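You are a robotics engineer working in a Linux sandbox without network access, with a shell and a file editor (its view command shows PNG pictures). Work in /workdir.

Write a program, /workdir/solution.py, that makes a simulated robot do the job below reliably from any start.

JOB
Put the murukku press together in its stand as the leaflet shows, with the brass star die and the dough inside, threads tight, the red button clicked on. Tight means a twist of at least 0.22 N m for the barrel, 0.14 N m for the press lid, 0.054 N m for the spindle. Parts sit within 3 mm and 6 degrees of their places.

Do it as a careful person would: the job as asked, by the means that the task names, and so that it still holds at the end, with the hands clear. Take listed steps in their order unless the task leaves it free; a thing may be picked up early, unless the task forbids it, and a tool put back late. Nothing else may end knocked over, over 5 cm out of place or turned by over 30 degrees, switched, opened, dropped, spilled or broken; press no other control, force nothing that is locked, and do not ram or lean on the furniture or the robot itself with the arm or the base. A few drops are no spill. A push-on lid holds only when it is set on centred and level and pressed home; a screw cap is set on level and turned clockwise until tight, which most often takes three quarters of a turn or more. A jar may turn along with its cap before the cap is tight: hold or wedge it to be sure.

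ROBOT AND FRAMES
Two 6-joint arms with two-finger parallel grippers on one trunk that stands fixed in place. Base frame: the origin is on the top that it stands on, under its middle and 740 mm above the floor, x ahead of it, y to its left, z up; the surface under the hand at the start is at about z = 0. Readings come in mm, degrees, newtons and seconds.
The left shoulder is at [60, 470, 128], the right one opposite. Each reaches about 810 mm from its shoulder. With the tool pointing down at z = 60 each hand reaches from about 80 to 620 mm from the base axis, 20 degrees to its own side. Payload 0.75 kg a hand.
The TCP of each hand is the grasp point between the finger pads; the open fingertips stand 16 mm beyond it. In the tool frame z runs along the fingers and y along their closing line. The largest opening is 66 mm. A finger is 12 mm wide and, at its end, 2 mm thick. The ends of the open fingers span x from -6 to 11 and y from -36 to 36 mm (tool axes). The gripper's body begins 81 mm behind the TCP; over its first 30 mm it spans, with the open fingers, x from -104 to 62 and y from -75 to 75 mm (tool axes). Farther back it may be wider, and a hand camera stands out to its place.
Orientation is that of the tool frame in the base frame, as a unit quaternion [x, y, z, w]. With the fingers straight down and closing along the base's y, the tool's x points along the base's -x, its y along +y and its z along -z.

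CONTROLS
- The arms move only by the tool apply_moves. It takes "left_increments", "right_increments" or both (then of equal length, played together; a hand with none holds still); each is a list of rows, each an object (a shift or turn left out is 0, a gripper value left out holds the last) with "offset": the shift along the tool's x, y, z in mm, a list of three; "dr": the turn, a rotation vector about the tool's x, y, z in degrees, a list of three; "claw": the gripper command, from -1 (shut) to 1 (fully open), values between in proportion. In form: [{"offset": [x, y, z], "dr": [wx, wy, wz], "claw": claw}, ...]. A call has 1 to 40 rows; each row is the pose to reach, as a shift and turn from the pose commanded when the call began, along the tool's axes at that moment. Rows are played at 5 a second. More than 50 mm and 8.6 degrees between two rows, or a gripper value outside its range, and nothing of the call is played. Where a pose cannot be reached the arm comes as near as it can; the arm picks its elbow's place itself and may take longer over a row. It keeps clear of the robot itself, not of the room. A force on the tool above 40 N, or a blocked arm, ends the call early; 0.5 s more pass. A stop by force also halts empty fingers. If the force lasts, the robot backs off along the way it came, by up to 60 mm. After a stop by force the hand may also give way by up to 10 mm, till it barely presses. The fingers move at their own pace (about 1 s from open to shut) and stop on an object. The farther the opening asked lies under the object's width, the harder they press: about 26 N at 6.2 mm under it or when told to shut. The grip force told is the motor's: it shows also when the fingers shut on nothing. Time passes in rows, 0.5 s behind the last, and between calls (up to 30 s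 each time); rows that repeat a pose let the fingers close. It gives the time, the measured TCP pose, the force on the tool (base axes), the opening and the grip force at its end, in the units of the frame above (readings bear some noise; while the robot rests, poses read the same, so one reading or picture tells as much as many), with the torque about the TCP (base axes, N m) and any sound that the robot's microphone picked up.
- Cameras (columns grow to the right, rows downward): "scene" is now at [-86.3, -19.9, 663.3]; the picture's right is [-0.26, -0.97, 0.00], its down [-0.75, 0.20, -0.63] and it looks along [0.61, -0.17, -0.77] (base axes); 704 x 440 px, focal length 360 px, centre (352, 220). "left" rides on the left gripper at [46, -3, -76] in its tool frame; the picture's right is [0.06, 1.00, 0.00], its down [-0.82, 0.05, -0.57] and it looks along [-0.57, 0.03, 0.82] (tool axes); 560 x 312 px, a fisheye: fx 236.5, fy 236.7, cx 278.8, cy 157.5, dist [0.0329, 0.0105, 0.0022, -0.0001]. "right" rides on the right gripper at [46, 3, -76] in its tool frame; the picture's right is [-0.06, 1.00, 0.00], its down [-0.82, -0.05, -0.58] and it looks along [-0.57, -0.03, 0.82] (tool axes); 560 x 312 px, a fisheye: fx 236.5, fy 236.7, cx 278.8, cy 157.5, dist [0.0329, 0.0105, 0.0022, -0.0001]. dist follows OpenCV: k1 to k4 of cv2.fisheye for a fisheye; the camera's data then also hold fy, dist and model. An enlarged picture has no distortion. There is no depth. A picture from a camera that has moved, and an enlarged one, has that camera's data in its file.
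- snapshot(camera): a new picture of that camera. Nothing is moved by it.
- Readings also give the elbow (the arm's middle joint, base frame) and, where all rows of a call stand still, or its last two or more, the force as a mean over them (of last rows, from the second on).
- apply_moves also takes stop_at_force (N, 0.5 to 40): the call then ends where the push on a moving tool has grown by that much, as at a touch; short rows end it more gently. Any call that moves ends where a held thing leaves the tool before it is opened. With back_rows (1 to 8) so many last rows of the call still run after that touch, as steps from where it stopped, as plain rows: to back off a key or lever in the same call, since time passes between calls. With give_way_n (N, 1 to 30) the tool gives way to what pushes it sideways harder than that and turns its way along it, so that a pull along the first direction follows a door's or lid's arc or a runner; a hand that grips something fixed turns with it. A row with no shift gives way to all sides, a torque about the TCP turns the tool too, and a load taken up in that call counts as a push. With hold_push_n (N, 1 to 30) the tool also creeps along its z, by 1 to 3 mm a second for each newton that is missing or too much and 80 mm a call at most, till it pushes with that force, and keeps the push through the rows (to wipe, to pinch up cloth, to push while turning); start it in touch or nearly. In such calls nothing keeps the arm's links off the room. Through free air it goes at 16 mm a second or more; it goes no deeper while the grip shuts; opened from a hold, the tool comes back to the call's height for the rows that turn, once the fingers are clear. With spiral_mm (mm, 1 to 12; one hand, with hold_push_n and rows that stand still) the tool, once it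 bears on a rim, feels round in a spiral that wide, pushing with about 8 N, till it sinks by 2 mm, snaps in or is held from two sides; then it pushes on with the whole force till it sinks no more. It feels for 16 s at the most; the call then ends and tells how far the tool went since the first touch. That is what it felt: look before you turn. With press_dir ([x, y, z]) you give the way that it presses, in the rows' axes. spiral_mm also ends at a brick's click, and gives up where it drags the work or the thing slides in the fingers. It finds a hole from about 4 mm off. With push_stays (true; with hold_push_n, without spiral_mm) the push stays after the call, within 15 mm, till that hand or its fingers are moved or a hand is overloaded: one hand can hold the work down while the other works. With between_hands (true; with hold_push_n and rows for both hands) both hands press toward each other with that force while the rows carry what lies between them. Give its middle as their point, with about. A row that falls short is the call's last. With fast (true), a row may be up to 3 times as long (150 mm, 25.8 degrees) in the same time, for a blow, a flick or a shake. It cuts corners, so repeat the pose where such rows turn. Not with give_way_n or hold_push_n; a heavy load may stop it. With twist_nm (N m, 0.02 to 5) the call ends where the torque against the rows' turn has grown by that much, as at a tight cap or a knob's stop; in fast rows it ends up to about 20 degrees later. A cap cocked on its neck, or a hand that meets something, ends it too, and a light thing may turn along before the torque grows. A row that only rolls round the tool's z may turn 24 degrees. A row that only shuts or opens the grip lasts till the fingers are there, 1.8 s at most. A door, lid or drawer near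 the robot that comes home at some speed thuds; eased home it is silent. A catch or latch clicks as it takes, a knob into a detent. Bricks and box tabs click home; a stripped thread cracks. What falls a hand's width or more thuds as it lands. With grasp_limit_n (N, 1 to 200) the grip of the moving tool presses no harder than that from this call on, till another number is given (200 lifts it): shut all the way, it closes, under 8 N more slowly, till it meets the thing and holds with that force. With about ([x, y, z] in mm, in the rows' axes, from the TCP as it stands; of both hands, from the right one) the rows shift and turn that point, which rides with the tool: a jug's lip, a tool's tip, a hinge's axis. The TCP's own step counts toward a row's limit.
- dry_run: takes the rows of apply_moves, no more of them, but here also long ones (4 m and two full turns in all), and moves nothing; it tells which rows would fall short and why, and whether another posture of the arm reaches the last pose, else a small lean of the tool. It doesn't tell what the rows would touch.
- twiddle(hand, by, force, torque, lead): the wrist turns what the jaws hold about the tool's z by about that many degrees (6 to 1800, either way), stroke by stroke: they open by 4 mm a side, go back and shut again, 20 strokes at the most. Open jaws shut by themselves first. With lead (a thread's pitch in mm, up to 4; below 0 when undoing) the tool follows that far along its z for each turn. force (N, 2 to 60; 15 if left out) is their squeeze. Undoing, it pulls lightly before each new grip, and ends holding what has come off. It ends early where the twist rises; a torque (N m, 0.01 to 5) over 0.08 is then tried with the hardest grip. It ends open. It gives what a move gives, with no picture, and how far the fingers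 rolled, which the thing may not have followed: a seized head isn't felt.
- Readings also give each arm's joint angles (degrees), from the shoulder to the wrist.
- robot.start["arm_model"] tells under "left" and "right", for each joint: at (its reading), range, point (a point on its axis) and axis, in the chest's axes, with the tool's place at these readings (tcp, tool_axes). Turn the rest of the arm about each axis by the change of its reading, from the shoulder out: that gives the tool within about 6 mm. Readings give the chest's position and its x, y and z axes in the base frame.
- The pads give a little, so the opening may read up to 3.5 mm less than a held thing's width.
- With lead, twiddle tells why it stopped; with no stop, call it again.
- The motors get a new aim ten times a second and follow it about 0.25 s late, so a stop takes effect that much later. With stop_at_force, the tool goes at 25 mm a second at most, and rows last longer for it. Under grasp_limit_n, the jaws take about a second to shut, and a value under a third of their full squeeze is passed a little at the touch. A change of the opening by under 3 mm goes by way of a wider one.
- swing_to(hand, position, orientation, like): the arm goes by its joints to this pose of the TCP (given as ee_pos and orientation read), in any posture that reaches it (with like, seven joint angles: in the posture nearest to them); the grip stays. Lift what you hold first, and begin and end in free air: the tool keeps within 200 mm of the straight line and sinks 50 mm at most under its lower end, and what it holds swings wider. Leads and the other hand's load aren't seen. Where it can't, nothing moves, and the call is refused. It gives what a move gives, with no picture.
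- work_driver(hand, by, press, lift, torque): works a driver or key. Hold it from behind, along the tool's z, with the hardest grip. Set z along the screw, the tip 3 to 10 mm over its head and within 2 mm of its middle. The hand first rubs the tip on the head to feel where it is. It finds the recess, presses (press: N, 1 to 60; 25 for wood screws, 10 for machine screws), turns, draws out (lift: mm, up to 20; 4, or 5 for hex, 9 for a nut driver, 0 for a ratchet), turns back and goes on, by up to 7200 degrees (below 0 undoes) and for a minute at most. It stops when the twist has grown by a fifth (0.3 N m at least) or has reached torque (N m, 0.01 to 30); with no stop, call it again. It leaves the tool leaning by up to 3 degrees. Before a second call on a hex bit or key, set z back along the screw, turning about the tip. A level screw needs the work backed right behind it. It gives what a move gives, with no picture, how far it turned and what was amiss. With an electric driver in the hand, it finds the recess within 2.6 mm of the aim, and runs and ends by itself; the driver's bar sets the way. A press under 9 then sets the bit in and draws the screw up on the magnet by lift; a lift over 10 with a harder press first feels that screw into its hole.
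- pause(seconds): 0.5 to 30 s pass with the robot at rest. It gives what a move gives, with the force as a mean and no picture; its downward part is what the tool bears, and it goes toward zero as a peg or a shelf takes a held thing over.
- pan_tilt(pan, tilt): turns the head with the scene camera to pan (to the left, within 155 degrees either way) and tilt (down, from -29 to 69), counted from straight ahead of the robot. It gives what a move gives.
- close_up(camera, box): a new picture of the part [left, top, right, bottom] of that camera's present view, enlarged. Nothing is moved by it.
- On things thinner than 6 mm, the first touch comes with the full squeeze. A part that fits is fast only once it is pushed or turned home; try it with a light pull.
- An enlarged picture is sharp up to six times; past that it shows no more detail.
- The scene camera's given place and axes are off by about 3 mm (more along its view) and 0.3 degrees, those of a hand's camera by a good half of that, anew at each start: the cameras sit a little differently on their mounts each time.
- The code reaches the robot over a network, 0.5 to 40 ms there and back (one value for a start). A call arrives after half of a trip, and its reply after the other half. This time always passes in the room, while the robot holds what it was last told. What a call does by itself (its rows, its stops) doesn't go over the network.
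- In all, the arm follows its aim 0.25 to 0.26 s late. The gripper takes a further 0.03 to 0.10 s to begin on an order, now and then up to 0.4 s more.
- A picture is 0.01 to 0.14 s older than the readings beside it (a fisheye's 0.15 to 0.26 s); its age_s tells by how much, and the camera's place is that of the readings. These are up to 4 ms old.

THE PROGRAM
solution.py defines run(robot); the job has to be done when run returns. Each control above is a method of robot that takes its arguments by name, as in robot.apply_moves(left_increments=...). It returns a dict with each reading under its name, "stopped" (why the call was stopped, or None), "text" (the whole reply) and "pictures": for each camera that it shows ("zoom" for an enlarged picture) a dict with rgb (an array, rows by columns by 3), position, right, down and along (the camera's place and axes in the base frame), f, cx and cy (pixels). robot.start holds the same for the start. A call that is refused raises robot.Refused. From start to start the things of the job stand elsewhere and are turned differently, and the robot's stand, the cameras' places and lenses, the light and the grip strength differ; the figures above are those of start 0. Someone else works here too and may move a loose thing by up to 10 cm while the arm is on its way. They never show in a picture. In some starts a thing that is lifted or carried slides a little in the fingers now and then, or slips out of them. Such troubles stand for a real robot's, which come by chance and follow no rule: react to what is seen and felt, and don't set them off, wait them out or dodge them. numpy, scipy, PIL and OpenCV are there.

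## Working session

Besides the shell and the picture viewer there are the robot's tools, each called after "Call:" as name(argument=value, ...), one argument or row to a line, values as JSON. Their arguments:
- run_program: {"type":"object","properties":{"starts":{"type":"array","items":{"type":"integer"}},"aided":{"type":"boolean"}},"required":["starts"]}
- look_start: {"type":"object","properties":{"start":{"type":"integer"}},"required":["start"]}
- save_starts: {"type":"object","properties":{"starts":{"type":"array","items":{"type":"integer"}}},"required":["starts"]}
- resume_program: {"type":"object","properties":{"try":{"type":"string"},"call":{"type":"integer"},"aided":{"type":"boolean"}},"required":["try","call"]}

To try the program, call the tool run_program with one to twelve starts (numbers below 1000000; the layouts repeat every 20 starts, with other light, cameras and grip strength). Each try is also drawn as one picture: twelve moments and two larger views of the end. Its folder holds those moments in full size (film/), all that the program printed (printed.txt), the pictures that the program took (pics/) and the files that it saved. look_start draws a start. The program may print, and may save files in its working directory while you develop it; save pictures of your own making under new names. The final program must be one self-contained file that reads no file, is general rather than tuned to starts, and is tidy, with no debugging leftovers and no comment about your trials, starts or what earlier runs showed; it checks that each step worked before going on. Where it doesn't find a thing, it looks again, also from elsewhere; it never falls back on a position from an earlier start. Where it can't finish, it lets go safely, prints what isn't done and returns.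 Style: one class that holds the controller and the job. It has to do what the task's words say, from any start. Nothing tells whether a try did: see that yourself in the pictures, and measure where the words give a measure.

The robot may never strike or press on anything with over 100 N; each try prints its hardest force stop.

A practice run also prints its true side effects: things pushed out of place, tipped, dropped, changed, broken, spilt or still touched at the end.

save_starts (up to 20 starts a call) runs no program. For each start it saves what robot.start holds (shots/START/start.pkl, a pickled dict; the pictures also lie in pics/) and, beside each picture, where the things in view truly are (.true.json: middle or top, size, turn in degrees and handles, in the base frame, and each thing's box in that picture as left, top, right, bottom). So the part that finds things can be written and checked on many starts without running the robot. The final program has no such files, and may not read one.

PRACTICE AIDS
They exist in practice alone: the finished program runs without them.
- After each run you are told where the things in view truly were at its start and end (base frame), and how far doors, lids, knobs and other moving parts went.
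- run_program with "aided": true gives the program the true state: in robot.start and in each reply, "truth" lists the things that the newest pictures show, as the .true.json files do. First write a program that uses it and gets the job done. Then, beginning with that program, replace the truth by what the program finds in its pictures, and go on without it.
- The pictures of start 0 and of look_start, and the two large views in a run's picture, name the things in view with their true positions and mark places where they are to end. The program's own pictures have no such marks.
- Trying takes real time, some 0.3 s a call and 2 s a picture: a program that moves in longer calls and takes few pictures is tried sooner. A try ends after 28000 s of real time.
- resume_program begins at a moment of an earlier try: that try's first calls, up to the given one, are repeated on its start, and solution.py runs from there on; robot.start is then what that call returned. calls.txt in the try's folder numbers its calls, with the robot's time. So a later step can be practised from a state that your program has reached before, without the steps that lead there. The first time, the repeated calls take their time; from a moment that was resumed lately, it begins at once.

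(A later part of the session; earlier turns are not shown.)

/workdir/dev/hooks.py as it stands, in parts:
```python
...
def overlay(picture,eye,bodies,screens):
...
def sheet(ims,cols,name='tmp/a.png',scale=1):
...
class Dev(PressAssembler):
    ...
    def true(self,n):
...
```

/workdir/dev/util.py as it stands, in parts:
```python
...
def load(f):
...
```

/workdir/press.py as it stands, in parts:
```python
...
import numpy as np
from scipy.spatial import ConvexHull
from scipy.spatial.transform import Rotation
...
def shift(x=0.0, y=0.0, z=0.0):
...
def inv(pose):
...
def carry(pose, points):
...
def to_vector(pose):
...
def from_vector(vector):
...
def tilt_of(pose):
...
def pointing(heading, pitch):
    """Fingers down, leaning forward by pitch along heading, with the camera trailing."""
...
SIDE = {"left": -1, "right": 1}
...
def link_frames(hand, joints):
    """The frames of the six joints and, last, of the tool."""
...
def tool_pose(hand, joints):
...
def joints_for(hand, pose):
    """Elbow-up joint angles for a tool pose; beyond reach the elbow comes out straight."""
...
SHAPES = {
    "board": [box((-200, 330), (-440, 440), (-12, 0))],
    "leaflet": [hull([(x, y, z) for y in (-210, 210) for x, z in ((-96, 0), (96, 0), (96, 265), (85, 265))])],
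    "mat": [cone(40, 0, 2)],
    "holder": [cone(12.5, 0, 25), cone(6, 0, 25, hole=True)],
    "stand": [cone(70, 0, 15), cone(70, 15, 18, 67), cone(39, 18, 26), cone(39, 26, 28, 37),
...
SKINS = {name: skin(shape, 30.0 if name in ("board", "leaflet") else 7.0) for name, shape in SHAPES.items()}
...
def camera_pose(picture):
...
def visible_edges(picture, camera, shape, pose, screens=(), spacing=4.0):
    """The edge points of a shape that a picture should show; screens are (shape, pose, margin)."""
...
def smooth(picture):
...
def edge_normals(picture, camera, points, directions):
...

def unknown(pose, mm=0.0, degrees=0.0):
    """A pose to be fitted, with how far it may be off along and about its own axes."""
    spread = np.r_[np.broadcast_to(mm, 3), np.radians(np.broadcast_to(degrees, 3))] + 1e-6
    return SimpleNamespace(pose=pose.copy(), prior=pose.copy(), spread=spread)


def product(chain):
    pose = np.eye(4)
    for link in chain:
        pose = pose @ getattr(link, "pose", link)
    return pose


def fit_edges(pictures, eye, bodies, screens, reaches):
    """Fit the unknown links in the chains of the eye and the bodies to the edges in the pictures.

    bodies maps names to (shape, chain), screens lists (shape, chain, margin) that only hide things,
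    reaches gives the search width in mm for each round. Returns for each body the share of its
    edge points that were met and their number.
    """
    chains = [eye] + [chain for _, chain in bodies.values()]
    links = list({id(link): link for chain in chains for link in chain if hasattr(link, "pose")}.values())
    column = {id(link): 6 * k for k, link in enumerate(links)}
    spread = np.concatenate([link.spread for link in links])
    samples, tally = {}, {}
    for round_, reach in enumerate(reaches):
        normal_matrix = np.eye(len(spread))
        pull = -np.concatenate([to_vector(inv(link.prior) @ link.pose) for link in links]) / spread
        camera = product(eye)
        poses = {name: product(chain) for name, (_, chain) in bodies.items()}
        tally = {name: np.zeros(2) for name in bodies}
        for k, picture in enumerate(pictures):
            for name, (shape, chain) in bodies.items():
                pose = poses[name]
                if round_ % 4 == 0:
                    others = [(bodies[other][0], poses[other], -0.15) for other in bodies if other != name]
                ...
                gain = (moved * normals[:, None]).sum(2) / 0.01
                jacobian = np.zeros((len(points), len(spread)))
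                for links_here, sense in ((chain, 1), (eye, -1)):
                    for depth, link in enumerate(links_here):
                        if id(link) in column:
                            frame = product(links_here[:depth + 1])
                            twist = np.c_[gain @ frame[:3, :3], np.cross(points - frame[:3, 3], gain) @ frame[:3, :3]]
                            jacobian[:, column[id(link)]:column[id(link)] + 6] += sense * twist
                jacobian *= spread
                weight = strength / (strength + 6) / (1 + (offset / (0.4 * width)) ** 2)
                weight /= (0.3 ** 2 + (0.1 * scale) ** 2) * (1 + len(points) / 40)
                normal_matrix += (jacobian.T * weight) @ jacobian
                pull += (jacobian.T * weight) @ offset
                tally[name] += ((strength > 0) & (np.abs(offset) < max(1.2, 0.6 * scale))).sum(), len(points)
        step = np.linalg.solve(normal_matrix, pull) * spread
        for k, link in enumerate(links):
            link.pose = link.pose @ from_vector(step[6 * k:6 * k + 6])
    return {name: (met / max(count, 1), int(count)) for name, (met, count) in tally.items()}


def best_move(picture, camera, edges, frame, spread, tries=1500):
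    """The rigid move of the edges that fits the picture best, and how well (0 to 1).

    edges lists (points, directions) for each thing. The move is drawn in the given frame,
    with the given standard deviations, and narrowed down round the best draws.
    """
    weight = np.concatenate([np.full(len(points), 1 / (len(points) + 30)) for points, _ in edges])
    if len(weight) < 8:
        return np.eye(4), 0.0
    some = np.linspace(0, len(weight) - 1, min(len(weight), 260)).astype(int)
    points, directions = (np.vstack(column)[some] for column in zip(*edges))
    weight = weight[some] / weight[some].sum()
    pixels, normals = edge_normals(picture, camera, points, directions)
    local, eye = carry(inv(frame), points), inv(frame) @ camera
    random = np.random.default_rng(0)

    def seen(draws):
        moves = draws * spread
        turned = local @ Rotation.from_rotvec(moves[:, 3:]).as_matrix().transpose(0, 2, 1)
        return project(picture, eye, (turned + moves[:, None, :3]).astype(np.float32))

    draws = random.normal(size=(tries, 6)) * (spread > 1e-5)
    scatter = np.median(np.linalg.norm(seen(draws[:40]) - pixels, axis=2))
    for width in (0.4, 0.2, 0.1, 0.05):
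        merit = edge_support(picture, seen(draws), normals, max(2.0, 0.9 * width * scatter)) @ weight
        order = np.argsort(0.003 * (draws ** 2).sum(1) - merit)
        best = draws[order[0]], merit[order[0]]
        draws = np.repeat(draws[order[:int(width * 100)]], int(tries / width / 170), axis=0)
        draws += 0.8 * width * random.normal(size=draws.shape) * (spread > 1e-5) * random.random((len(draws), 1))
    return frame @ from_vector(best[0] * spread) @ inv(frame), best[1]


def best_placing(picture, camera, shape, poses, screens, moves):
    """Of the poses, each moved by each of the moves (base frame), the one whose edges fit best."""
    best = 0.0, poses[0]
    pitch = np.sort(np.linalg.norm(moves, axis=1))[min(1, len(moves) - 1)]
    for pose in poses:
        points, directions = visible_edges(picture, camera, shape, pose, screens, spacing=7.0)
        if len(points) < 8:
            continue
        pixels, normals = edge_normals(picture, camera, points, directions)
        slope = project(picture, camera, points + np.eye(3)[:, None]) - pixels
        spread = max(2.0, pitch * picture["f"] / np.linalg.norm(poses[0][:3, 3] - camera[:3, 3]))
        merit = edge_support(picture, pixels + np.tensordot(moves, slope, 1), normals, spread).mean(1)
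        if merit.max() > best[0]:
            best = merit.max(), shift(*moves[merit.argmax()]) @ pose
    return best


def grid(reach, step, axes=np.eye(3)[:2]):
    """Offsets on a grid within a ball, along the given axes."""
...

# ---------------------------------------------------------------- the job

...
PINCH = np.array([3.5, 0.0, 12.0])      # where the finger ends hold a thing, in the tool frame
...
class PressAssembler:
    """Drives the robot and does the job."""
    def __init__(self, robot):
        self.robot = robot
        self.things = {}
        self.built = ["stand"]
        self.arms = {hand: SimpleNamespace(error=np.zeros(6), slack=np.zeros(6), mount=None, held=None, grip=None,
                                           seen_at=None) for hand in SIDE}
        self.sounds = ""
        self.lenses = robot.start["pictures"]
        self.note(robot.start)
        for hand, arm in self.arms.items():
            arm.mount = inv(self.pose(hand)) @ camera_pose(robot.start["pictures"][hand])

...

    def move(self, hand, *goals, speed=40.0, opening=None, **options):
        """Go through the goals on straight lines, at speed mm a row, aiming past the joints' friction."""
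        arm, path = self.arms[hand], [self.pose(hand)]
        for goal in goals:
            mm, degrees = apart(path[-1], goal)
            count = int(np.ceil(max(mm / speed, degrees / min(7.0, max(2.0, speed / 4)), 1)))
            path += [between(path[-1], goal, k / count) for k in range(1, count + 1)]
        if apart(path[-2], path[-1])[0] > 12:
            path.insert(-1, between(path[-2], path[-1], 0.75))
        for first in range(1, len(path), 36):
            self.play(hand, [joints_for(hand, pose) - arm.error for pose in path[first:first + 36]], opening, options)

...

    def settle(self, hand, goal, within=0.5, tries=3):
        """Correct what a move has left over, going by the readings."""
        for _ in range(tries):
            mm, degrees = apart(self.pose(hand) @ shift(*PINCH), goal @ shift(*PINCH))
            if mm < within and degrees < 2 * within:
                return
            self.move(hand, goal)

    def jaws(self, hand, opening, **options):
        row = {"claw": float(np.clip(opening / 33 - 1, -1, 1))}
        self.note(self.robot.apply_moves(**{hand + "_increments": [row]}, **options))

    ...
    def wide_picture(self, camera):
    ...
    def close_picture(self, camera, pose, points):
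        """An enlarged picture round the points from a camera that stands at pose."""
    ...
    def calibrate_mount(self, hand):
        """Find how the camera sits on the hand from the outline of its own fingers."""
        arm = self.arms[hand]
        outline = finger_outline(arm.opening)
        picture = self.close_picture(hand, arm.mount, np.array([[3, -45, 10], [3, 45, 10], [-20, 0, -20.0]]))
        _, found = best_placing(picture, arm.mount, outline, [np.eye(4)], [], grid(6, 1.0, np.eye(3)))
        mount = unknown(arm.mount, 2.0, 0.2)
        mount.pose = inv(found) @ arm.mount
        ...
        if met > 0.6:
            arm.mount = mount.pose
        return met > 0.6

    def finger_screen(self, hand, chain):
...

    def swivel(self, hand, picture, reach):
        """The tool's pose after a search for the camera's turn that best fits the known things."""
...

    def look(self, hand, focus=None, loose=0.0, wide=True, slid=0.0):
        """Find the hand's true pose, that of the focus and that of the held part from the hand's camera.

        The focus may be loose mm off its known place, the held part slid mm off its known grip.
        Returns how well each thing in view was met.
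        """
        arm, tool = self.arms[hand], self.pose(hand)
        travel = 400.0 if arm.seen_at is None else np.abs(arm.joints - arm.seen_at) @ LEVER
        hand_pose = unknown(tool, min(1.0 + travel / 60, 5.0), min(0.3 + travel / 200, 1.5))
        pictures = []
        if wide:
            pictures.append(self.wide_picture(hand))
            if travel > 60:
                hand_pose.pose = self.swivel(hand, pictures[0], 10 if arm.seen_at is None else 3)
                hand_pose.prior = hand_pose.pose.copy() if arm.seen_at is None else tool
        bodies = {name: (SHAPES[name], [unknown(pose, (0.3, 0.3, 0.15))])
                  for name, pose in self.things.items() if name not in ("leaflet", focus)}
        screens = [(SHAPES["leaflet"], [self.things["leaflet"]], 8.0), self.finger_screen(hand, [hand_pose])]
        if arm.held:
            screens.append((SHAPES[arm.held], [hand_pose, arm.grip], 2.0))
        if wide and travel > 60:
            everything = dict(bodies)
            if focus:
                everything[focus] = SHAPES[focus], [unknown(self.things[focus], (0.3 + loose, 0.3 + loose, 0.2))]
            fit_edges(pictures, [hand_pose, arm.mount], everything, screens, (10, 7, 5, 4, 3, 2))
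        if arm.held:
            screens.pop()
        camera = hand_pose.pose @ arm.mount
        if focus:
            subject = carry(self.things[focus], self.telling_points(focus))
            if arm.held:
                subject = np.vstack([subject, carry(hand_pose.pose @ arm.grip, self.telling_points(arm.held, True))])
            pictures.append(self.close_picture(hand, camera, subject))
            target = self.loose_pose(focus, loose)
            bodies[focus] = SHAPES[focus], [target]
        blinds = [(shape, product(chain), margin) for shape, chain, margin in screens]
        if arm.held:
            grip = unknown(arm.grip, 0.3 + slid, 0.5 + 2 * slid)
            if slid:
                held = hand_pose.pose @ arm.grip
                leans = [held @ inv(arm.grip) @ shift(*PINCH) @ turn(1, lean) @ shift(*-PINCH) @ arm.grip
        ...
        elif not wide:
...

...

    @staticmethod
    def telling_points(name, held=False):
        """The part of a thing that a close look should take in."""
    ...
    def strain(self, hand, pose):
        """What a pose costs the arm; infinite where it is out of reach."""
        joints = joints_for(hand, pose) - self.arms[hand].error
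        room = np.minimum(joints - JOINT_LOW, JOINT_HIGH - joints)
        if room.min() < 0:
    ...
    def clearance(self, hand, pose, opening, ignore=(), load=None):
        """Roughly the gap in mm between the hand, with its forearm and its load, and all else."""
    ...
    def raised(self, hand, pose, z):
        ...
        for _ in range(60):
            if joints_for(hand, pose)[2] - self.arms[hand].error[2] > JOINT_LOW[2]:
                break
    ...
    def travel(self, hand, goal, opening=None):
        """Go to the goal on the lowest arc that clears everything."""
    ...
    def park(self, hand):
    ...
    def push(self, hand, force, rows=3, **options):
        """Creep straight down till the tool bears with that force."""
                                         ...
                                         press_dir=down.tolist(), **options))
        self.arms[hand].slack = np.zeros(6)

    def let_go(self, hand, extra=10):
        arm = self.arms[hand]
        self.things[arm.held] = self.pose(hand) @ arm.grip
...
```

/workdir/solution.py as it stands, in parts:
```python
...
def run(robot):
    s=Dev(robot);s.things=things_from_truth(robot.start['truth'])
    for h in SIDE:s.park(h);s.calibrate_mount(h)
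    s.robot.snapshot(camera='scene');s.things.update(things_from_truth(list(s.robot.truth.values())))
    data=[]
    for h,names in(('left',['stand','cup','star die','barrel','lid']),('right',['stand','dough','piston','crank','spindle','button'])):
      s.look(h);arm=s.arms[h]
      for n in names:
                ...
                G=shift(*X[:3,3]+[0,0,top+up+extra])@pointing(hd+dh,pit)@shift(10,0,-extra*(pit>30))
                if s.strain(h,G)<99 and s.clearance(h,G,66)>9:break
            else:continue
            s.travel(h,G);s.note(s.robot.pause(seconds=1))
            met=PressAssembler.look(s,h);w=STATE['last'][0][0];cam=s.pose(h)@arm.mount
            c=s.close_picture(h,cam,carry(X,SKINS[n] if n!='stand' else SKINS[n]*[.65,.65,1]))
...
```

```bash
cd /workdir && cat > tmp/err2.py <<'EOF'
import sys;sys.path.insert(0,'dev')
from hooks import *
np.set_printoptions(precision=2)
things,data=pickle.load(open('tmp/data16.pkl','rb'))
d0=pickle.load(open('shots/16/start.pkl','rb'))
def feats(h,q):
    F=link_frames(h,q);T=F[-1];sg=[SIDE[h],1,1,SIDE[h],1,SIDE[h]];ax=[2,1,1,2,1,2]
    J=np.array([np.r_[np.cross(f[:3,a],T[:3,3]-f[:3,3])*np.radians(1),f[:3,a]]*s for f,a,s in zip(F,ax,sg)]).T
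    B=np.vstack([np.eye(3),np.zeros((3,3))]);M=np.vstack([T[:3,:3],np.zeros((3,3))]);MR=np.vstack([np.zeros((3,3)),T[:3,:3]])
    BR=np.array([np.r_[np.cross(a,T[:3,3]-F[0][:3,3])*np.radians(1),a] for a in np.eye(3)[:2]]).T
    return J,B,M,MR,BR
for h,rng_ in(('left',range(16)),('right',list(range(16,22))+[24,25,26])):
    rd=shift(*d0[h+'_ee_pos']);rd[:3,:3]=Rotation.from_quat(d0[h+'_orientation']).as_matrix()
    nom=inv(rd)@camera_pose(d0['pictures'][h]);D=[]
    for i in rng_:
        n,w,c,cam,m=data[i];read=camera_pose(w)@inv(nom);true=cam@inv(m);q=joints_for(h,read)
        D.append((feats(h,q),np.r_[true[:3,3]-read[:3,3],np.degrees(read[:3,:3]@to_vector(inv(read)@true)[3:])]))
    W=1/np.array([2,2,2,.4,.4,.4])
    for name,sig in(('J',[3,0,0,0,0]),('JB',[3,5,0,0,0]),('JM',[3,0,5,0,0]),('JBM',[3,5,5,0,0]),('J B M MR BR',[3,5,5,2,1]),('B M MR BR',[0,5,8,4,1])):
        A=[np.hstack([f*s for f,s in zip(F,sig)]) for F,e in D];R=[]
        for k in list(range(len(D)))+[-1]:
            X=np.vstack([a*W[:,None] for j,a in enumerate(A) if j!=k]);y=np.concatenate([e*W for j,(F,e) in enumerate(D) if j!=k])
            p=np.linalg.solve(X.T@X+np.eye(X.shape[1]),X.T@y)
            if k>=0:R.append(D[k][1]-A[k]@p)
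        print(h,name,np.sqrt((np.array(R)**2).mean(0)),(p*np.concatenate([[s]*f.shape[1] for f,s in zip(D[0][0],sig)])).round(1))
EOF
python tmp/err2.py
```

```text
left J [2.81 2.66 1.88 0.48 0.45 0.43] [ 1.2 -0.7  0.7 -0.7 -2.6  3.3  0.   0.   0.   0.   0.   0.   0.   0.   0.   0.   0. ]
left JB [0.82 0.79 1.11 0.39 0.48 0.41] [ 0.3 -0.1 -0.  -0.9 -2.3  2.6 -8.  -1.3  0.4  0.   0.   0.   0.   0.   0.   0.   0. ]
left JM [2.62 3.1  1.81 0.45 0.44 0.42] [ 0.9 -0.5  0.5 -0.7 -2.5  3.1  0.   0.   0.   0.7 -2.6 -0.4  0.   0.   0.   0.   0. ]
left JBM [0.81 0.87 1.14 0.39 0.48 0.41] [ 0.3 -0.2 -0.  -0.9 -2.3  2.6 -8.3 -1.4  0.  -0.2  0.3 -0.5  0.   0.   0.   0.   0. ]
left J B M MR BR [0.65 0.82 1.   0.37 0.38 0.38] [ 0.2 -0.8  0.1 -1.1 -2.3  1.8 -8.1 -2.3  1.8 -0.5 -0.  -0.4  0.1 -0.4 -0.8  0.6  0.7]
left B M MR BR [1.67 4.34 3.56 1.59 0.74 0.73] [ 0.   0.   0.   0.   0.   0.  -5.5 -4.2 -8.3 -2.7  0.5 -5.1 -0.2 -1.1 -2.1 -0.2 -1. ]
right J [2.24 1.54 2.83 0.74 0.48 0.26] [ 1.3 -0.5  0.5 -1.9 -1.3 -1.5  0.   0.   0.   0.   0.   0.   0.   0.   0.   0.   0. ]
right JB [0.94 1.42 0.94 0.79 0.43 0.18] [ 0.7  0.3  0.1 -1.9 -1.7 -2.  -5.7  1.3  3.2  0.   0.   0.   0.   0.   0.   0.   0. ]
right JM [2.03 1.83 2.13 0.74 0.47 0.19] [ 1.  -0.2  0.7 -1.9 -1.8 -1.7  0.   0.   0.  -0.1  1.9 -3.8  0.   0.   0.   0.   0. ]
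right JBM [0.96 1.35 1.15 0.79 0.44 0.18] [ 0.7  0.3  0.1 -1.9 -1.7 -2.  -5.6  1.1  2.  -0.6  0.4 -1.4  0.   0.   0.   0.   0. ]
right J B M MR BR [1.28 1.34 1.07 0.8  0.42 0.2 ] [ 0.8 -0.   0.4 -1.7 -1.8 -1.4 -4.1  0.8  3.  -0.8  0.4 -1.5  0.1 -0.2 -0.6 -0.3  0.1]
right B M MR BR [1.92 4.46 3.38 1.48 0.41 0.88] [ 0.   0.   0.   0.   0.   0.  -4.5  3.1 -6.8 -1.6  1.1 -2.6 -0.2  0.2 -3.5 -0.5 -1.8]
```

```bash
cd /workdir
python - <<'EOF'
s=open('press.py').read()
# unknown / fit
s=s.replace('''    spread = np.r_[np.broadcast_to(mm, 3), np.radians(np.broadcast_to(degrees, 3))] + 1e-6
    return SimpleNamespace(pose=pose.copy(), prior=pose.copy(), spread=spread)''','''    return SimpleNamespace(pose=pose.copy(), prior=pose.copy(), spread=leeway(mm, degrees), doubt=None)''')
s=s.replace('''def unknown(''','''def leeway(mm, degrees):
    """Root of a pose's covariance, from standard deviations along and about its axes."""
    return np.diag(np.r_[np.broadcast_to(mm, 3), np.radians(np.broadcast_to(degrees, 3))] + 1e-6)


def unknown(''')
s=s.replace("spread = np.concatenate([link.spread for link in links])","spread = block_diag(*[link.spread for link in links])")
s=s.replace("pull = -np.concatenate([to_vector(inv(link.prior) @ link.pose) for link in links]) / spread","pull = -np.concatenate([surprise(link) for link in links])")
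s=s.replace("jacobian *= spread","jacobian = jacobian @ spread")
s=s.replace('''        step = np.linalg.solve(normal_matrix, pull) * spread
        for k, link in enumerate(links):
            link.pose = link.pose @ from_vector(step[6 * k:6 * k + 6])
''','''        doubt = np.linalg.inv(normal_matrix)
        step = spread @ doubt @ pull
        for link in links:
            own = slice(column[id(link)], column[id(link)] + 6)
            link.pose, link.doubt = link.pose @ from_vector(step[own]), doubt[own, own]
''')
s=s.replace('''def product(chain):''','''def surprise(link):
    """How far a fitted pose lies from its prior, in standard deviations."""
    return np.linalg.solve(link.spread, to_vector(inv(link.prior) @ link.pose))


def product(chain):''')
s=s.replace("from scipy.spatial import","from scipy.linalg import block_diag\nfrom scipy.spatial import")
s=s.replace("moves = draws * spread","moves = draws @ spread.T").replace("from_vector(best[0] * spread)","from_vector(spread @ best[0])")
s=s.replace("    draws = random.normal(size=(tries, 6)) * (spread > 1e-5)\n","    free = np.diag(spread) > 1e-5\n    draws = random.normal(size=(tries, 6)) * free\n").replace("* (spread > 1e-5) * random","* free * random")
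s=s.replace("with the given standard deviations, and","with the given leeway, and")
a=s.index('def best_placing');b=s.index('# ---------------------------------------------------------------- the job')
s=s[:a]+s[b:]
s=s.replace('''LEVER = ''','''LASTING = np.array([0.9, 0.9, 1.0, 2.5, 2.5, 3.0, 6, 6, 6])          # how far the joints (degrees) and the
PASSING = np.array([0.15, 0.15, 0.2, 0.4, 0.4, 0.4, 0.8, 0.8, 0.8])  # shoulder (mm) lie off their readings
LEVER = ''')
a=s.index('        self.arms = {hand');b=s.index('    def move(self')
s=s[:a]+'''        self.arms = {hand: SimpleNamespace(error=np.zeros(18), doubt=np.diag(np.r_[LASTING, PASSING] ** 2), joints=None,
                                           slack=np.zeros(6), mount=None, held=None, grip=None) for hand in SIDE}
        self.lenses = robot.start["pictures"]
        self.note(robot.start)
        for hand, arm in self.arms.items():
            arm.mount = inv(self.pose(hand)) @ camera_pose(self.lenses[hand])

    # ------------------------------------------------------------ moving

    def note(self, reply):
        """Take in the readings of a reply."""
        self.reply = reply
        for hand, arm in self.arms.items():
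            read = shift(*reply[hand + "_ee_pos"])
            read[:3, :3] = Rotation.from_quat(reply[hand + "_orientation"]).as_matrix()
            joints = joints_for(hand, read)
            if arm.joints is not None:
                way = np.abs(joints - arm.joints) @ LEVER
                self.forget(hand, np.exp(-way / 200), min(way / 8, 0.4))
            arm.joints, arm.opening = joints, reply[hand + "_gripper_width"]
        return reply

    def forget(self, hand, kept, fresh):
        """Let the passing part of the arm's error, the play in its gears, fade and take on new doubt."""
        arm, fade = self.arms[hand], np.repeat([1.0, kept], 9)
        arm.error = arm.error * fade
        arm.doubt = arm.doubt * np.outer(fade, fade)
        arm.doubt[9:, 9:] += np.diag(PASSING ** 2) * max(1 - kept ** 2, fresh ** 2)

    def pose(self, hand, more=0.0):
        """Where the tool truly is, as well as that is known."""
        arm = self.arms[hand]
        error = arm.error[:9] + arm.error[9:] + more
        return shift(*error[6:]) @ tool_pose(hand, arm.joints + error[:6])

    def reading(self, hand, pose):
        """What the joints read when the tool is truly at pose."""
        error = self.arms[hand].error[:9] + self.arms[hand].error[9:]
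        return joints_for(hand, shift(*-error[6:]) @ pose) - error[:6]

    def belief(self, hand):
        """The tool's pose as an unknown to be fitted; its gain leads from the fit back to the arm's error."""
        arm, link = self.arms[hand], unknown(self.pose(hand))
        effect = np.array([to_vector(inv(link.pose) @ self.pose(hand, 0.01 * step)) / 0.01 for step in np.eye(9)]).T
        effect = np.c_[effect, effect]
        link.spread = np.linalg.cholesky(effect @ arm.doubt @ effect.T + leeway(0.1, 0.02) ** 2)
        link.gain = np.linalg.solve(link.spread, effect @ arm.doubt).T
        return link

    def learn(self, hand, link):
        arm = self.arms[hand]
        arm.error = arm.error + link.gain @ surprise(link)
        arm.doubt = arm.doubt - link.gain @ (np.eye(6) - link.doubt) @ link.gain.T

'''+s[b:]
s=s.replace("[joints_for(hand, pose) - arm.error for pose in path[first:first + 36]]","[self.reading(hand, pose) for pose in path[first:first + 36]]")
s=s.replace("        arm, path = self.arms[hand], [self.pose(hand)]\n","        path = [self.pose(hand)]\n")
s=s.replace("joints = joints_for(hand, pose) - self.arms[hand].error\n","joints = self.reading(hand, pose)\n")
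s=s.replace("joints_for(hand, pose)[2] - self.arms[hand].error[2] >","self.reading(hand, pose)[2] >")
a=s.index('    def settle(');b=s.index('    def jaws(');s=s[:a]+s[b:]
s=s.replace('''        _, found = best_placing(picture, arm.mount, outline, [np.eye(4)], [], grid(6, 1.0, np.eye(3)))
''','''        edges = visible_edges(picture, arm.mount, outline, np.eye(4))
        found, _ = best_move(picture, arm.mount, [edges], np.eye(4), leeway(2.5, 0))
''')
a=s.index('    def swivel(');b=s.index('    @staticmethod\n    def telling_points')
s=s[:a]+'''    def look(self, hand, focus=None, loose=0.0, wide=True, slid=0.0):
        """Find the hand's true pose, that of the focus and that of the held part from the hand's camera.

        The focus may be loose mm off its known place, the held part slid mm off its known grip.
        Returns how well each thing in view was met.
        """
        arm, tool = self.arms[hand], self.belief(hand)
        eye = [tool, arm.mount]
        bodies = {name: (SHAPES[name], [self.loose_pose(name, loose if name == focus else 1.0)])
                  for name in self.things if name != "leaflet"}
        screens = [(SHAPES["leaflet"], [self.things["leaflet"]], 8.0), self.finger_screen(hand, [tool])]
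        load = [(SHAPES[arm.held], [tool, arm.grip], 1.0 + slid)] if arm.held else []
        pictures = []
        if wide:
            pictures.append(self.wide_picture(hand))
            self.shake_down(pictures[0], eye, tool, bodies, screens + load)
            fit_edges(pictures, eye, bodies, screens + load, (4, 3, 2, 2))
        if focus:
            subject = carry(self.things[focus], self.telling_points(focus))
            if arm.held:
                subject = np.vstack([subject, carry(tool.pose @ arm.grip, self.telling_points(arm.held, True))])
            pictures.append(self.close_picture(hand, product(eye), subject))
        if arm.held:
            pinch = unknown(shift(*PINCH), (0.3 + slid, 0.3, 0.3 + slid), (0.5 + slid, 0.5 + 2 * slid, 0.5 + slid))
            held = {arm.held: (SHAPES[arm.held], [tool, pinch, shift(*-PINCH) @ arm.grip])}
            if slid:
                self.shake_down(pictures[-1], eye, pinch, held, screens)
            load = [(*held[arm.held], 1.0)]
        if focus and loose:
            self.shake_down(pictures[-1], eye, bodies[focus][1][0], {focus: bodies[focus]}, screens + load)
        elif not wide:
            self.shake_down(pictures[-1], eye, tool, bodies, screens + load)
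        if arm.held:
            bodies.update(held)
        met = fit_edges(pictures, eye, bodies, screens, (2, 1.5, 1.2, 1, 0.8, 0.6, 0.6))
        self.learn(hand, tool)
        if focus and loose:
            self.things[focus] = product(bodies[focus][1])
        if arm.held:
            arm.grip = product(held[arm.held][1][1:])
        return met

    @staticmethod
    def shake_down(picture, eye, link, bodies, screens):
        """Search one unknown link, in the eye's chain or in the bodies', over all its leeway."""
        camera, poses = product(eye), {name: product(chain) for name, (_, chain) in bodies.items()}
        blinds = [(shape, product(chain), margin) for shape, chain, margin in screens]
        edges = [visible_edges(picture, camera, shape, poses[name], blinds + [
            (bodies[other][0], poses[other], -0.15) for other in bodies if other != name], spacing=7.0)
            for name, (shape, _) in bodies.items()]
        chain = eye if link is eye[0] else next(iter(bodies.values()))[1]
        frame = product(chain[:[id(one) for one in chain].index(id(link)) + 1])
        move, _ = best_move(picture, camera, edges, frame, 1.3 * link.spread)
        link.pose = link.pose @ inv(frame) @ (inv(move) if chain is eye else move) @ frame

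    def loose_pose(self, name, loose):
        pose = self.things[name]
        if name in self.built:
            return unknown(pose, 0.2, (0.1, 0.1, 0.5))
        if tilt_of(pose) > 2:
            return unknown(pose, loose, 2 * loose)
        return unknown(pose, (loose, loose, 0.1), (0, 0, 0.2 if name == "board" else 2 * loose))

'''+s[b:]
s=s.replace('''        self.arms[hand].slack = np.zeros(6)

    def let_go''','''        self.arms[hand].slack = np.zeros(6)
        self.forget(hand, 1.0, 1.5)

    def let_go''')
open('press.py','w').write(s)
s=open('solution.py').read()
s=s.replace("s.clearance(h,G,66)>9:break","s.clearance(h,G,66)>16:break").replace("s.travel(h,G);s.note(s.robot.pause(seconds=1))","s.travel(h,G);s.note(s.robot.pause(seconds=1))").replace("met=PressAssembler.look(s,h)","met=s.look(h)")
s=s.replace("s.look(h);arm=s.arms[h]","s.look(h);arm=s.arms[h];s.travel(h,shift(300,-SIDE[h]*150,200)@pointing(SIDE[h]*50,10));s.look(h)").replace("      s.park(h)\n","      s.park(h);print(arm.error)\n")
open('solution.py','w').write(s)
EOF
cat solution.py | head -12; python -c "import press"
```

```text
import sys; sys.path.insert(0,'/workdir/dev')
from hooks import *
def run(robot):
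    s=Dev(robot);s.things=things_from_truth(robot.start['truth'])
    for h in SIDE:s.park(h);s.calibrate_mount(h)
    s.robot.snapshot(camera='scene');s.things.update(things_from_truth(list(s.robot.truth.values())))
    data=[]
    for h,names in(('left',['stand','cup','star die','barrel','lid']),('right',['stand','dough','piston','crank','spindle','button'])):
      s.look(h);arm=s.arms[h];s.travel(h,shift(300,-SIDE[h]*150,200)@pointing(SIDE[h]*50,10));s.look(h)
      for n in names:
        X=s.things[n];top=SKINS[n][:,2].max();d=X[:3,3]-shoulder(h);hd=np.degrees(np.arctan2(d[1],d[0]))
        for dh,pit,up in((0,-20,25),(30,10,20),(-30,35,10),(0,50,-5)):
```

Call:
run_program(
  starts=[16,8],
  aided=true,
)

```text
start 16: the program ran to its end; ended at 290 s after 149 calls; force stops 0; side effects: none; picture: runs/012_start16/film.png
truly, at the start (base frame, mm): die cup middle [212.0, 379.0, 24.0], turned -91.0 degrees; star die middle [375.0, 280.0, 26.0], turned -90.0 degrees; dough roll middle [274.0, -389.0, 42.0], turned 28.0 degrees; piston middle [441.0, -292.0, 28.0], turned 86.0 degrees; press crank middle [360.0, -300.0, 36.0], turned -89.0 degrees; barrel middle [169.0, 159.0, 60.0], turned 30.0 degrees; press lid middle [149.0, 60.0, 26.0], turned -27.0 degrees; spindle middle [365.0, -220.0, 59.0], turned -90.0 degrees; end button middle [495.0, -110.0, 20.0], turned 27.0 degrees; iron stand middle [345.0, 30.0, 26.0], turned -90.0 degrees; press board middle [410.0, 30.0, 19.0], turned -90.0 degrees; ribbon die middle [375.0, 200.0, 26.0], turned -90.0 degrees; leaflet middle [578.0, 230.0, 145.0], turned -90.0 degrees; sev die middle [375.0, 360.0, 26.0], turned -90.0 degrees
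truly, at the end (base frame, mm): die cup middle [212.0, 379.0, 24.0], turned -91.0 degrees; star die middle [375.0, 280.0, 26.0], turned -90.0 degrees; dough roll middle [274.0, -389.0, 42.0], turned 28.0 degrees; piston middle [441.0, -292.0, 28.0], turned 86.0 degrees; press crank middle [360.0, -300.0, 36.0], turned -89.0 degrees; barrel middle [232.0, 149.0, 60.0], turned 30.0 degrees; press lid middle [149.0, 60.0, 26.0], turned -27.0 degrees; spindle middle [365.0, -220.0, 59.0], turned -90.0 degrees; end button middle [495.0, -110.0, 20.0], turned 27.0 degrees; sev die middle [375.0, 360.0, 26.0], turned -90.0 degrees; ribbon die middle [375.0, 200.0, 26.0], turned -90.0 degrees; leaflet middle [578.0, 230.0, 145.0], turned -90.0 degrees
  look#1 l None dH [-1.5  2.4 10.1] 3.3d  rest 0.96  
  look#2 l None dH [-5.9 -4.2 -7.3] 0.8d  rest 0.89  
  look#3 l None dH [ 1.3 -0.8 -3.4] 0.3d  rest 0.76  
  look#4 l None dH [ 0.   0.  -1.6] 0.3d  rest 0.78  
  look#5 l None dH [ 0.3  0.8 -3.7] 0.4d  rest 0.70  
  look#6 l None dH [-0.   0.5 -2.5] 0.5d  rest 0.72  
  look#7 l None dH [ 0.3  0.7 -0.4] 0.4d  rest 0.81  
  look#8 l None dH [ 0.2 -0.7  1.1] 0.2d  rest 0.91  
  look#9 l None dH [-1.  -0.3  0.6] 0.1d  rest 0.86  
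  look#10 l None dH [-0.1  2.1  0.6] 0.4d  rest 0.91  
  look#11 l None dH [-0.7  0.3  1.3] 0.5d  rest 0.72  
  look#12 l None dH [-1.2 -0.3  0.2] 0.2d  rest 0.69  
  look#13 l None dH [-1.4  0.9  0.9] 0.3d  rest 0.63  
  look#14 l None dH [-1.4 -0.1  0.9] 0.6d  rest 0.71  
  look#15 l None dH [0.4 0.8 1.8] 0.6d  rest 0.72  
  look#16 l None dH [-1.7 -0.7 -0. ] 0.3d  rest 0.75  
  look#17 l None dH [-0.7  1.1  0.2] 0.4d  rest 0.72  
[ 0.1 -0.2  0.2 -1.  -2.3  2.5 -8.3 -2.6  2.1 -0.  -0.   0.   0.   0.  -0.   0.   0.   0. ]
  look#18 r None dH [-1.8 -1.7  6.4] 3.9d  rest 0.85  
  look#19 r None dH [-3.   1.2 -4.9] 0.6d  rest 0.90  
  look#20 r None dH [ 0.4 -0.4 -4.5] 0.2d  rest 0.77  
  look#21 r None dH [-1.3 -0.4 -2.5] 0.4d  rest 0.74  
  look#22 r None dH [ 2.3 -0.7 -1.1] 0.6d  rest 0.68  
  look#23 r None dH [-0.4 -1.8  0.7] 0.2d  rest 0.78  
  look#24 r None dH [-1.  -0.   0.1] 0.1d  rest 0.80  
  look#25 r None dH [-0.5 -2.  -0. ] 0.4d  rest 0.82  
  look#26 r None dH [ 1.9  0.4 -0.2] 0.8d  rest 0.82  
  look#27 r None dH [ 0.9 -0.5 -0.9] 0.3d  rest 0.73  
  look#28 r None dH [-0.8 -0.7 -0.2] 0.1d  rest 0.89  
  look#29 r None dH [ 0.6 -0.2 -0. ] 0.2d  rest 0.86  
  look#30 r None dH [ 0.3 -0.8 -1.2] 0.1d  rest 0.80  
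  look#31 r None dH [-0.5 -0.9 -0.9] 0.1d  rest 0.85  
  look#32 r None dH [0.6 1.  0.6] 0.2d  rest 0.86  
  look#33 r None dH [-0.2 -0.7 -0.2] 0.1d  rest 0.85  
  look#34 r None dH [-0.5 -0.7 -1.5] 0.1d  rest 0.81  
  look#35 r None dH [-0.5 -0.4 -0.8] 0.2d  rest 0.78  
  look#36 r None dH [ 0.8 -0.5 -1. ] 0.3d  rest 0.94  
  look#37 r None dH [-0.6  0.1 -0.5] 0.1d  rest 0.93  
[ 0.4  0.2  0.1 -1.8 -1.9 -2.5 -7.1  2.   2.8  0.   0.   0.   0.  -0.   0.  -0.  -0.  -0. ]
33

start 8: the program ran to its end; ended at 258 s after 135 calls; force stops 0; side effects: none; picture: runs/012_start8/film.png
truly, at the start (base frame, mm): die cup middle [205.0, 208.0, 24.0], turned 135.0 degrees; star die middle [425.0, 280.0, 26.0], turned -90.0 degrees; dough roll middle [219.0, -198.0, 42.0], turned 53.0 degrees; piston middle [272.0, -322.0, 28.0], turned -147.0 degrees; press crank middle [539.0, -94.0, 36.0], turned 104.0 degrees; barrel middle [331.0, 273.0, 60.0], turned -81.0 degrees; press lid middle [440.0, -388.0, 26.0], turned -39.0 degrees; spindle middle [415.0, -220.0, 59.0], turned -90.0 degrees; end button middle [365.0, -133.0, 20.0], turned -58.0 degrees; iron stand middle [395.0, 30.0, 26.0], turned -90.0 degrees; press board middle [460.0, 30.0, 19.0], turned -90.0 degrees; ribbon die middle [425.0, 200.0, 26.0], turned -90.0 degrees; leaflet middle [628.0, 230.0, 145.0], turned -90.0 degrees; sev die middle [425.0, 360.0, 26.0], turned -90.0 degrees
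truly, at the end (base frame, mm): die cup middle [205.0, 208.0, 24.0], turned 135.0 degrees; star die middle [425.0, 280.0, 26.0], turned -90.0 degrees; dough roll middle [219.0, -198.0, 42.0], turned 53.0 degrees; piston middle [272.0, -322.0, 28.0], turned -147.0 degrees; press crank middle [539.0, -94.0, 36.0], turned 104.0 degrees; barrel middle [331.0, 273.0, 60.0], turned -81.0 degrees; press lid middle [440.0, -388.0, 26.0], turned -39.0 degrees; spindle middle [415.0, -220.0, 59.0], turned -90.0 degrees; end button middle [365.0, -133.0, 20.0], turned -58.0 degrees; sev die middle [425.0, 360.0, 26.0], turned -90.0 degrees; ribbon die middle [425.0, 200.0, 26.0], turned -90.0 degrees; leaflet middle [628.0, 230.0, 145.0], turned -90.0 degrees
  look#1 l None dH [-1.3  0.8  1.3] 1.5d  rest 0.89  
  look#2 l None dH [ 1.  -0.1  1.7] 0.2d  rest 0.87  
  look#3 l None dH [ 1.  -1.6 -1. ] 0.5d  rest 0.76  
  look#4 l None dH [-1.  -1.5 -0.5] 0.4d  rest 0.78  
  look#5 l None dH [ 0.2 -0.  -1.2] 0.2d  rest 0.80  
  look#6 l None dH [ 0.4  0.1 -1. ] 0.2d  rest 0.75  
  look#7 l None dH [-1.1  0.1  0. ] 0.6d  rest 0.83  
  look#8 l None dH [-0.1 -1.1  1.5] 0.2d  rest 0.91  
  look#9 l None dH [-1.1 -0.5  0.7] 0.1d  rest 0.85  
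  look#10 l None dH [-0.7  1.2 -0.8] 0.1d  rest 0.81  
  look#11 l None dH [-0.4  0.8  0.1] 0.3d  rest 0.86  
  look#12 l None dH [ 0.2  0.2 -0.9] 0.5d  rest 0.87  
  look#13 l None dH [-0.4  0.3 -0.8] 0.2d  rest 0.80  
  look#14 l None dH [-0.6 -0.3 -0.8] 0.3d  rest 0.81  
[-0.1 -0.1 -0.1  0.6  1.2  0.3  3.9  2.   0.9  0.  -0.   0.   0.  -0.  -0.  -0.   0.  -0. ]
  look#15 r None dH [-0.3 -4.   2.9] 5.5d  rest 0.80  
  look#16 r None dH [-3.7  0.1 -1.9] 0.5d  rest 0.87  
  look#17 r None dH [ 1.3 -0.1 -2.7] 0.2d  rest 0.77  
  look#18 r None dH [ 0.5 -0.8 -1.9] 0.3d  rest 0.72  
  look#19 r None dH [-0.5 -0.6  0.3] 0.2d  rest 0.84  
  look#20 r None dH [ 0.1 -1.9 -0.8] 0.2d  rest 0.88  
  look#21 r None dH [-0.4 -0.6 -1.4] 0.4d  rest 0.76  
  look#22 r None dH [-0.4 -1.9 -1.2] 0.1d  rest 0.79  
  look#23 r None dH [2.1 1.3 4.1] 0.7d  rest 0.94  
  look#24 r None dH [ 1.  -0.9  0.7] 0.5d  rest 0.77  
  look#25 r None dH [ 0.7 -0.1 -1.4] 0.3d  rest 0.83  
  look#26 r None dH [ 0.3 -1.4  0.2] 0.4d  rest 0.80  
  look#27 r None dH [ 1.4 -0.1  0.4] 0.2d  rest 0.66  
  look#28 r None dH [-0.3  1.3 -1.1] 0.3d  rest 0.78  
  look#29 r None dH [0.  2.4 0.6] 0.5d  rest 0.80  
  look#30 r None dH [ 0.3  0.5 -0.1] 0.1d  rest 0.82  
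  look#31 r None dH [ 0.  -0.5 -1.1] 0.1d  rest 0.82  
  look#32 r None dH [ 0.8 -0.4 -0.7] 0.5d  rest 0.90  
  look#33 r None dH [ 0.7 -0.8 -0.2] 0.2d  rest 0.85  
  look#34 r None dH [ 0.5 -0.4 -1.4] 0.1d  rest 0.82  
[ 0.8  0.4 -0.1 -3.3  0.4 -3.2 -1.3  3.3  2.2 -0.   0.   0.  -0.  -0.   0.   0.   0.  -0. ]
30
```

```bash
cd /workdir && cat > tmp/hough.py <<'EOF'
import sys;sys.path.insert(0,'dev')
from hooks import *
D=[]
for r in('012_start16','012_start8'):
    things,data=pickle.load(open(f'runs/{r}/data.pkl','rb'))
    D+=[(n,w,c,cam,things) for n,w,c,cam,m in data if not(n=='barrel' and '16' in r)]
def views(name):
    out=[]
    for n,w,c,cam,things in D:
        if n!=name:continue
        eye=unknown(cam,.7,.2);X=unknown(things[n],(.5,.5,0),(0,0,.5))
        bodies={k:(SHAPES[k],[unknown(p,(.3,.3,0))]) for k,p in things.items() if k not in('leaflet',n)};bodies[n]=(SHAPES[n],[X])
        mv,_=best_move(c,cam,[visible_edges(c,cam,SHAPES[n],things[n])],things[n],leeway((1,1,.5),0));eye.pose=inv(mv)@cam
        met=fit_edges([w,c],[eye],bodies,[],(1.5,1,1,.6,.6,.4,.4))
        out.append((c,eye.pose,X.pose,met[n][0]))
    return out
def hough(name,V,rs,zs,x=0):
    H=np.zeros((len(zs),len(rs)));ang=np.exp(2j*np.pi*np.arange(72)/72)
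    for c,cam,X,_ in V:
        S=smooth(c);dx,dy=cv2.Sobel(S,-1,1,0,scale=1/8),cv2.Sobel(S,-1,0,1,scale=1/8)
        for i,z in enumerate(zs):
            P=np.stack([x+rs[:,None]*ang.real,rs[:,None]*ang.imag,np.full((len(rs),72),z)],-1).reshape(-1,3)
            T=np.tile(np.c_[-ang.imag,ang.real,np.zeros(72)],(len(rs),1))
            u,n=edge_normals(c,inv(X)@cam,P,T);g=u.astype(np.float32).reshape(len(rs),72,2);n=n.reshape(len(rs),72,2)
            a=cv2.remap(dx,g,None,1);b=cv2.remap(dy,g,None,1)
            e=np.linalg.norm(a*n[...,:1]+b*n[...,1:],axis=2)-1.5*np.linalg.norm(a*n[...,1:]-b*n[...,:1],axis=2);e=np.maximum(e-.5,0)
            H[i]+=(e/(e+4)).mean(1)
    return H/len(V)
if __name__=='__main__':
  from scipy.ndimage import maximum_filter
  for a in sys.argv[1:]:
    name=a;V=views(name);S=SKINS[name];x=0
    rs=np.arange(1,{'stand':45,'crank':14}.get(name,np.hypot(S[:,0],S[:,1]).max()+2),.1);zs=np.arange(-3,S[:,2].max()+3,.2)
    H=hough(name,V,rs,zs);pk=np.argwhere((H==maximum_filter(H,(7,7)))&(H>.3*H.max()))
    pk=sorted(pk,key=lambda p:-H[p[0],p[1]])[:16]
    print(name,[round(v[3],2) for v in V],' '.join(f'({rs[j]:.1f},{zs[i]:.1f}){H[i,j]:.2f}' for i,j in pk))
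    im=cv2.resize((255*H/H.max())[::-1].astype(np.uint8),None,fx=1,fy=2);cv2.imwrite(f'tmp/h_{name}.png',im)
    sheet([overlay(c,[cam],{name:(SHAPES[name],[X])},[]) for c,cam,X,_ in V],4,f'tmp/o_{name}.png',.68)
EOF
python tmp/hough.py stand cup 'star die' barrel dough piston lid spindle button crank
```

```text
stand [np.float64(0.6), np.float64(0.65), np.float64(0.52), np.float64(0.61), np.float64(0.62), np.float64(0.67), np.float64(0.57), np.float64(0.67)] (27.5,18.8)0.32 (39.4,26.8)0.31 (27.5,28.8)0.31 (37.3,28.6)0.29 (28.8,17.6)0.27 (29.9,16.6)0.25 (25.0,21.0)0.25 (30.5,15.8)0.24 (40.2,18.8)0.22 (37.9,13.0)0.22 (36.0,11.6)0.21 (39.3,18.6)0.20 (39.7,16.2)0.20 (39.8,17.0)0.20 (39.2,19.4)0.20 (35.3,11.0)0.20
cup [np.float64(0.76), np.float64(0.71), np.float64(0.73), np.float64(0.79), np.float64(0.73), np.float64(0.77)] (25.6,24.6)0.73 (18.5,13.6)0.68 (24.5,23.2)0.58 (18.4,0.8)0.44 (24.4,13.8)0.43 (22.5,17.0)0.35 (18.5,17.0)0.35 (27.1,23.6)0.34 (17.7,16.4)0.33 (24.5,9.2)0.31 (25.4,9.4)0.31 (22.6,13.8)0.31 (24.1,26.2)0.31 (23.7,13.0)0.31 (25.5,10.8)0.30 (25.6,22.2)0.30
star die [np.float64(1.0), np.float64(0.97), np.float64(1.0), np.float64(1.0), np.float64(0.96), np.float64(0.97)] (23.4,3.0)0.78 (23.7,0.4)0.38 (24.8,-0.2)0.26
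barrel [np.float64(0.88), np.float64(0.89), np.float64(0.8), np.float64(0.82)] (22.0,95.4)0.58 (23.3,95.4)0.57 (24.0,94.8)0.52 (22.9,97.2)0.34 (20.6,97.0)0.31 (24.1,88.8)0.30 (25.1,91.8)0.28 (20.6,92.0)0.27 (20.7,92.8)0.27 (24.0,70.6)0.26 (24.4,69.4)0.26 (20.6,94.0)0.23 (23.9,84.8)0.21 (20.2,9.0)0.21 (19.9,10.2)0.21 (21.4,91.2)0.20
dough [np.float64(0.68), np.float64(0.75), np.float64(0.8), np.float64(0.7), np.float64(0.7), np.float64(0.79), np.float64(0.66), np.float64(0.54)] (18.8,57.4)0.40 (19.0,3.0)0.24 (18.9,-0.6)0.16 (20.6,2.2)0.13 (20.7,5.8)0.13 (19.4,-1.8)0.12
piston [np.float64(0.97), np.float64(0.89), np.float64(0.88), np.float64(0.95), np.float64(0.93), np.float64(0.91), np.float64(0.88)] (6.8,31.8)0.58 (20.6,10.0)0.58 (8.1,30.4)0.56 (19.6,11.0)0.52 (20.5,0.6)0.30 (8.2,11.8)0.30 (20.5,12.0)0.29 (8.1,32.6)0.22 (21.8,2.2)0.22 (21.9,3.8)0.21 (21.9,8.0)0.19 (8.3,16.0)0.19
lid [np.float64(0.81), np.float64(0.78), np.float64(0.65)] (28.1,16.0)0.68 (5.5,28.6)0.62 (7.0,30.4)0.58 (11.1,30.4)0.41 (11.1,16.4)0.35 (5.7,11.4)0.25 (5.0,15.4)0.21 (5.0,25.4)0.21 (3.3,22.4)0.21 (6.5,27.8)0.21 (4.0,19.6)0.21
spindle [np.float64(0.96), np.float64(0.91), np.float64(0.9), np.float64(0.95), np.float64(0.95), np.float64(0.92), np.float64(0.91)] (3.1,92.6)0.53 (10.2,71.4)0.50 (2.0,93.6)0.45 (12.7,23.6)0.37 (6.6,23.6)0.36 (11.2,70.4)0.33 (2.9,83.4)0.32 (4.7,82.0)0.30 (5.0,24.8)0.30 (3.5,83.8)0.29 (5.1,71.2)0.28 (4.9,28.6)0.27 (5.8,22.2)0.25 (5.1,21.4)0.25 (3.2,80.8)0.23 (11.2,60.0)0.22
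button [np.float64(0.97), np.float64(0.86), np.float64(0.96), np.float64(0.99), np.float64(0.88)] (9.0,12.8)0.57 (6.0,16.0)0.53 (8.9,10.6)0.37 (9.0,0.0)0.36 (9.6,13.8)0.21
crank [np.float64(0.75), np.float64(0.67), np.float64(0.65), np.float64(0.67), np.float64(0.66)] (10.9,10.4)0.66 (5.5,10.6)0.56 (11.0,1.0)0.31 (10.8,0.0)0.31 (11.1,6.2)0.29 (11.8,2.6)0.28 (11.9,1.8)0.28 (11.8,3.4)0.28 (10.1,-3.0)0.26 (12.7,-2.0)0.25 (1.9,6.4)0.25 (3.5,13.2)0.25 (1.0,5.4)0.24 (5.0,-0.8)0.24 (1.4,4.6)0.24 (13.6,7.0)0.23
```

```bash
cd /workdir && python - <<'EOF'
import sys;sys.path.insert(0,'dev')
from hooks import *
def pick(n,ks):
    a=np.array(Image.open(f'tmp/o_{n}.png'));w=a.shape[1]/4
    return [a[int(k//4*w):int(k//4*w)+380,int(k%4*w):int(k%4*w)+380] for k in ks]
sheet(pick('lid',[0,1,2])+pick('barrel',[1])+pick('spindle',[1,2])+pick('crank',[1,2])+pick('dough',[2])+pick('piston',[2])+pick('button',[2])+pick('stand',[1]),4)
EOF
```

```text
(no output)
```

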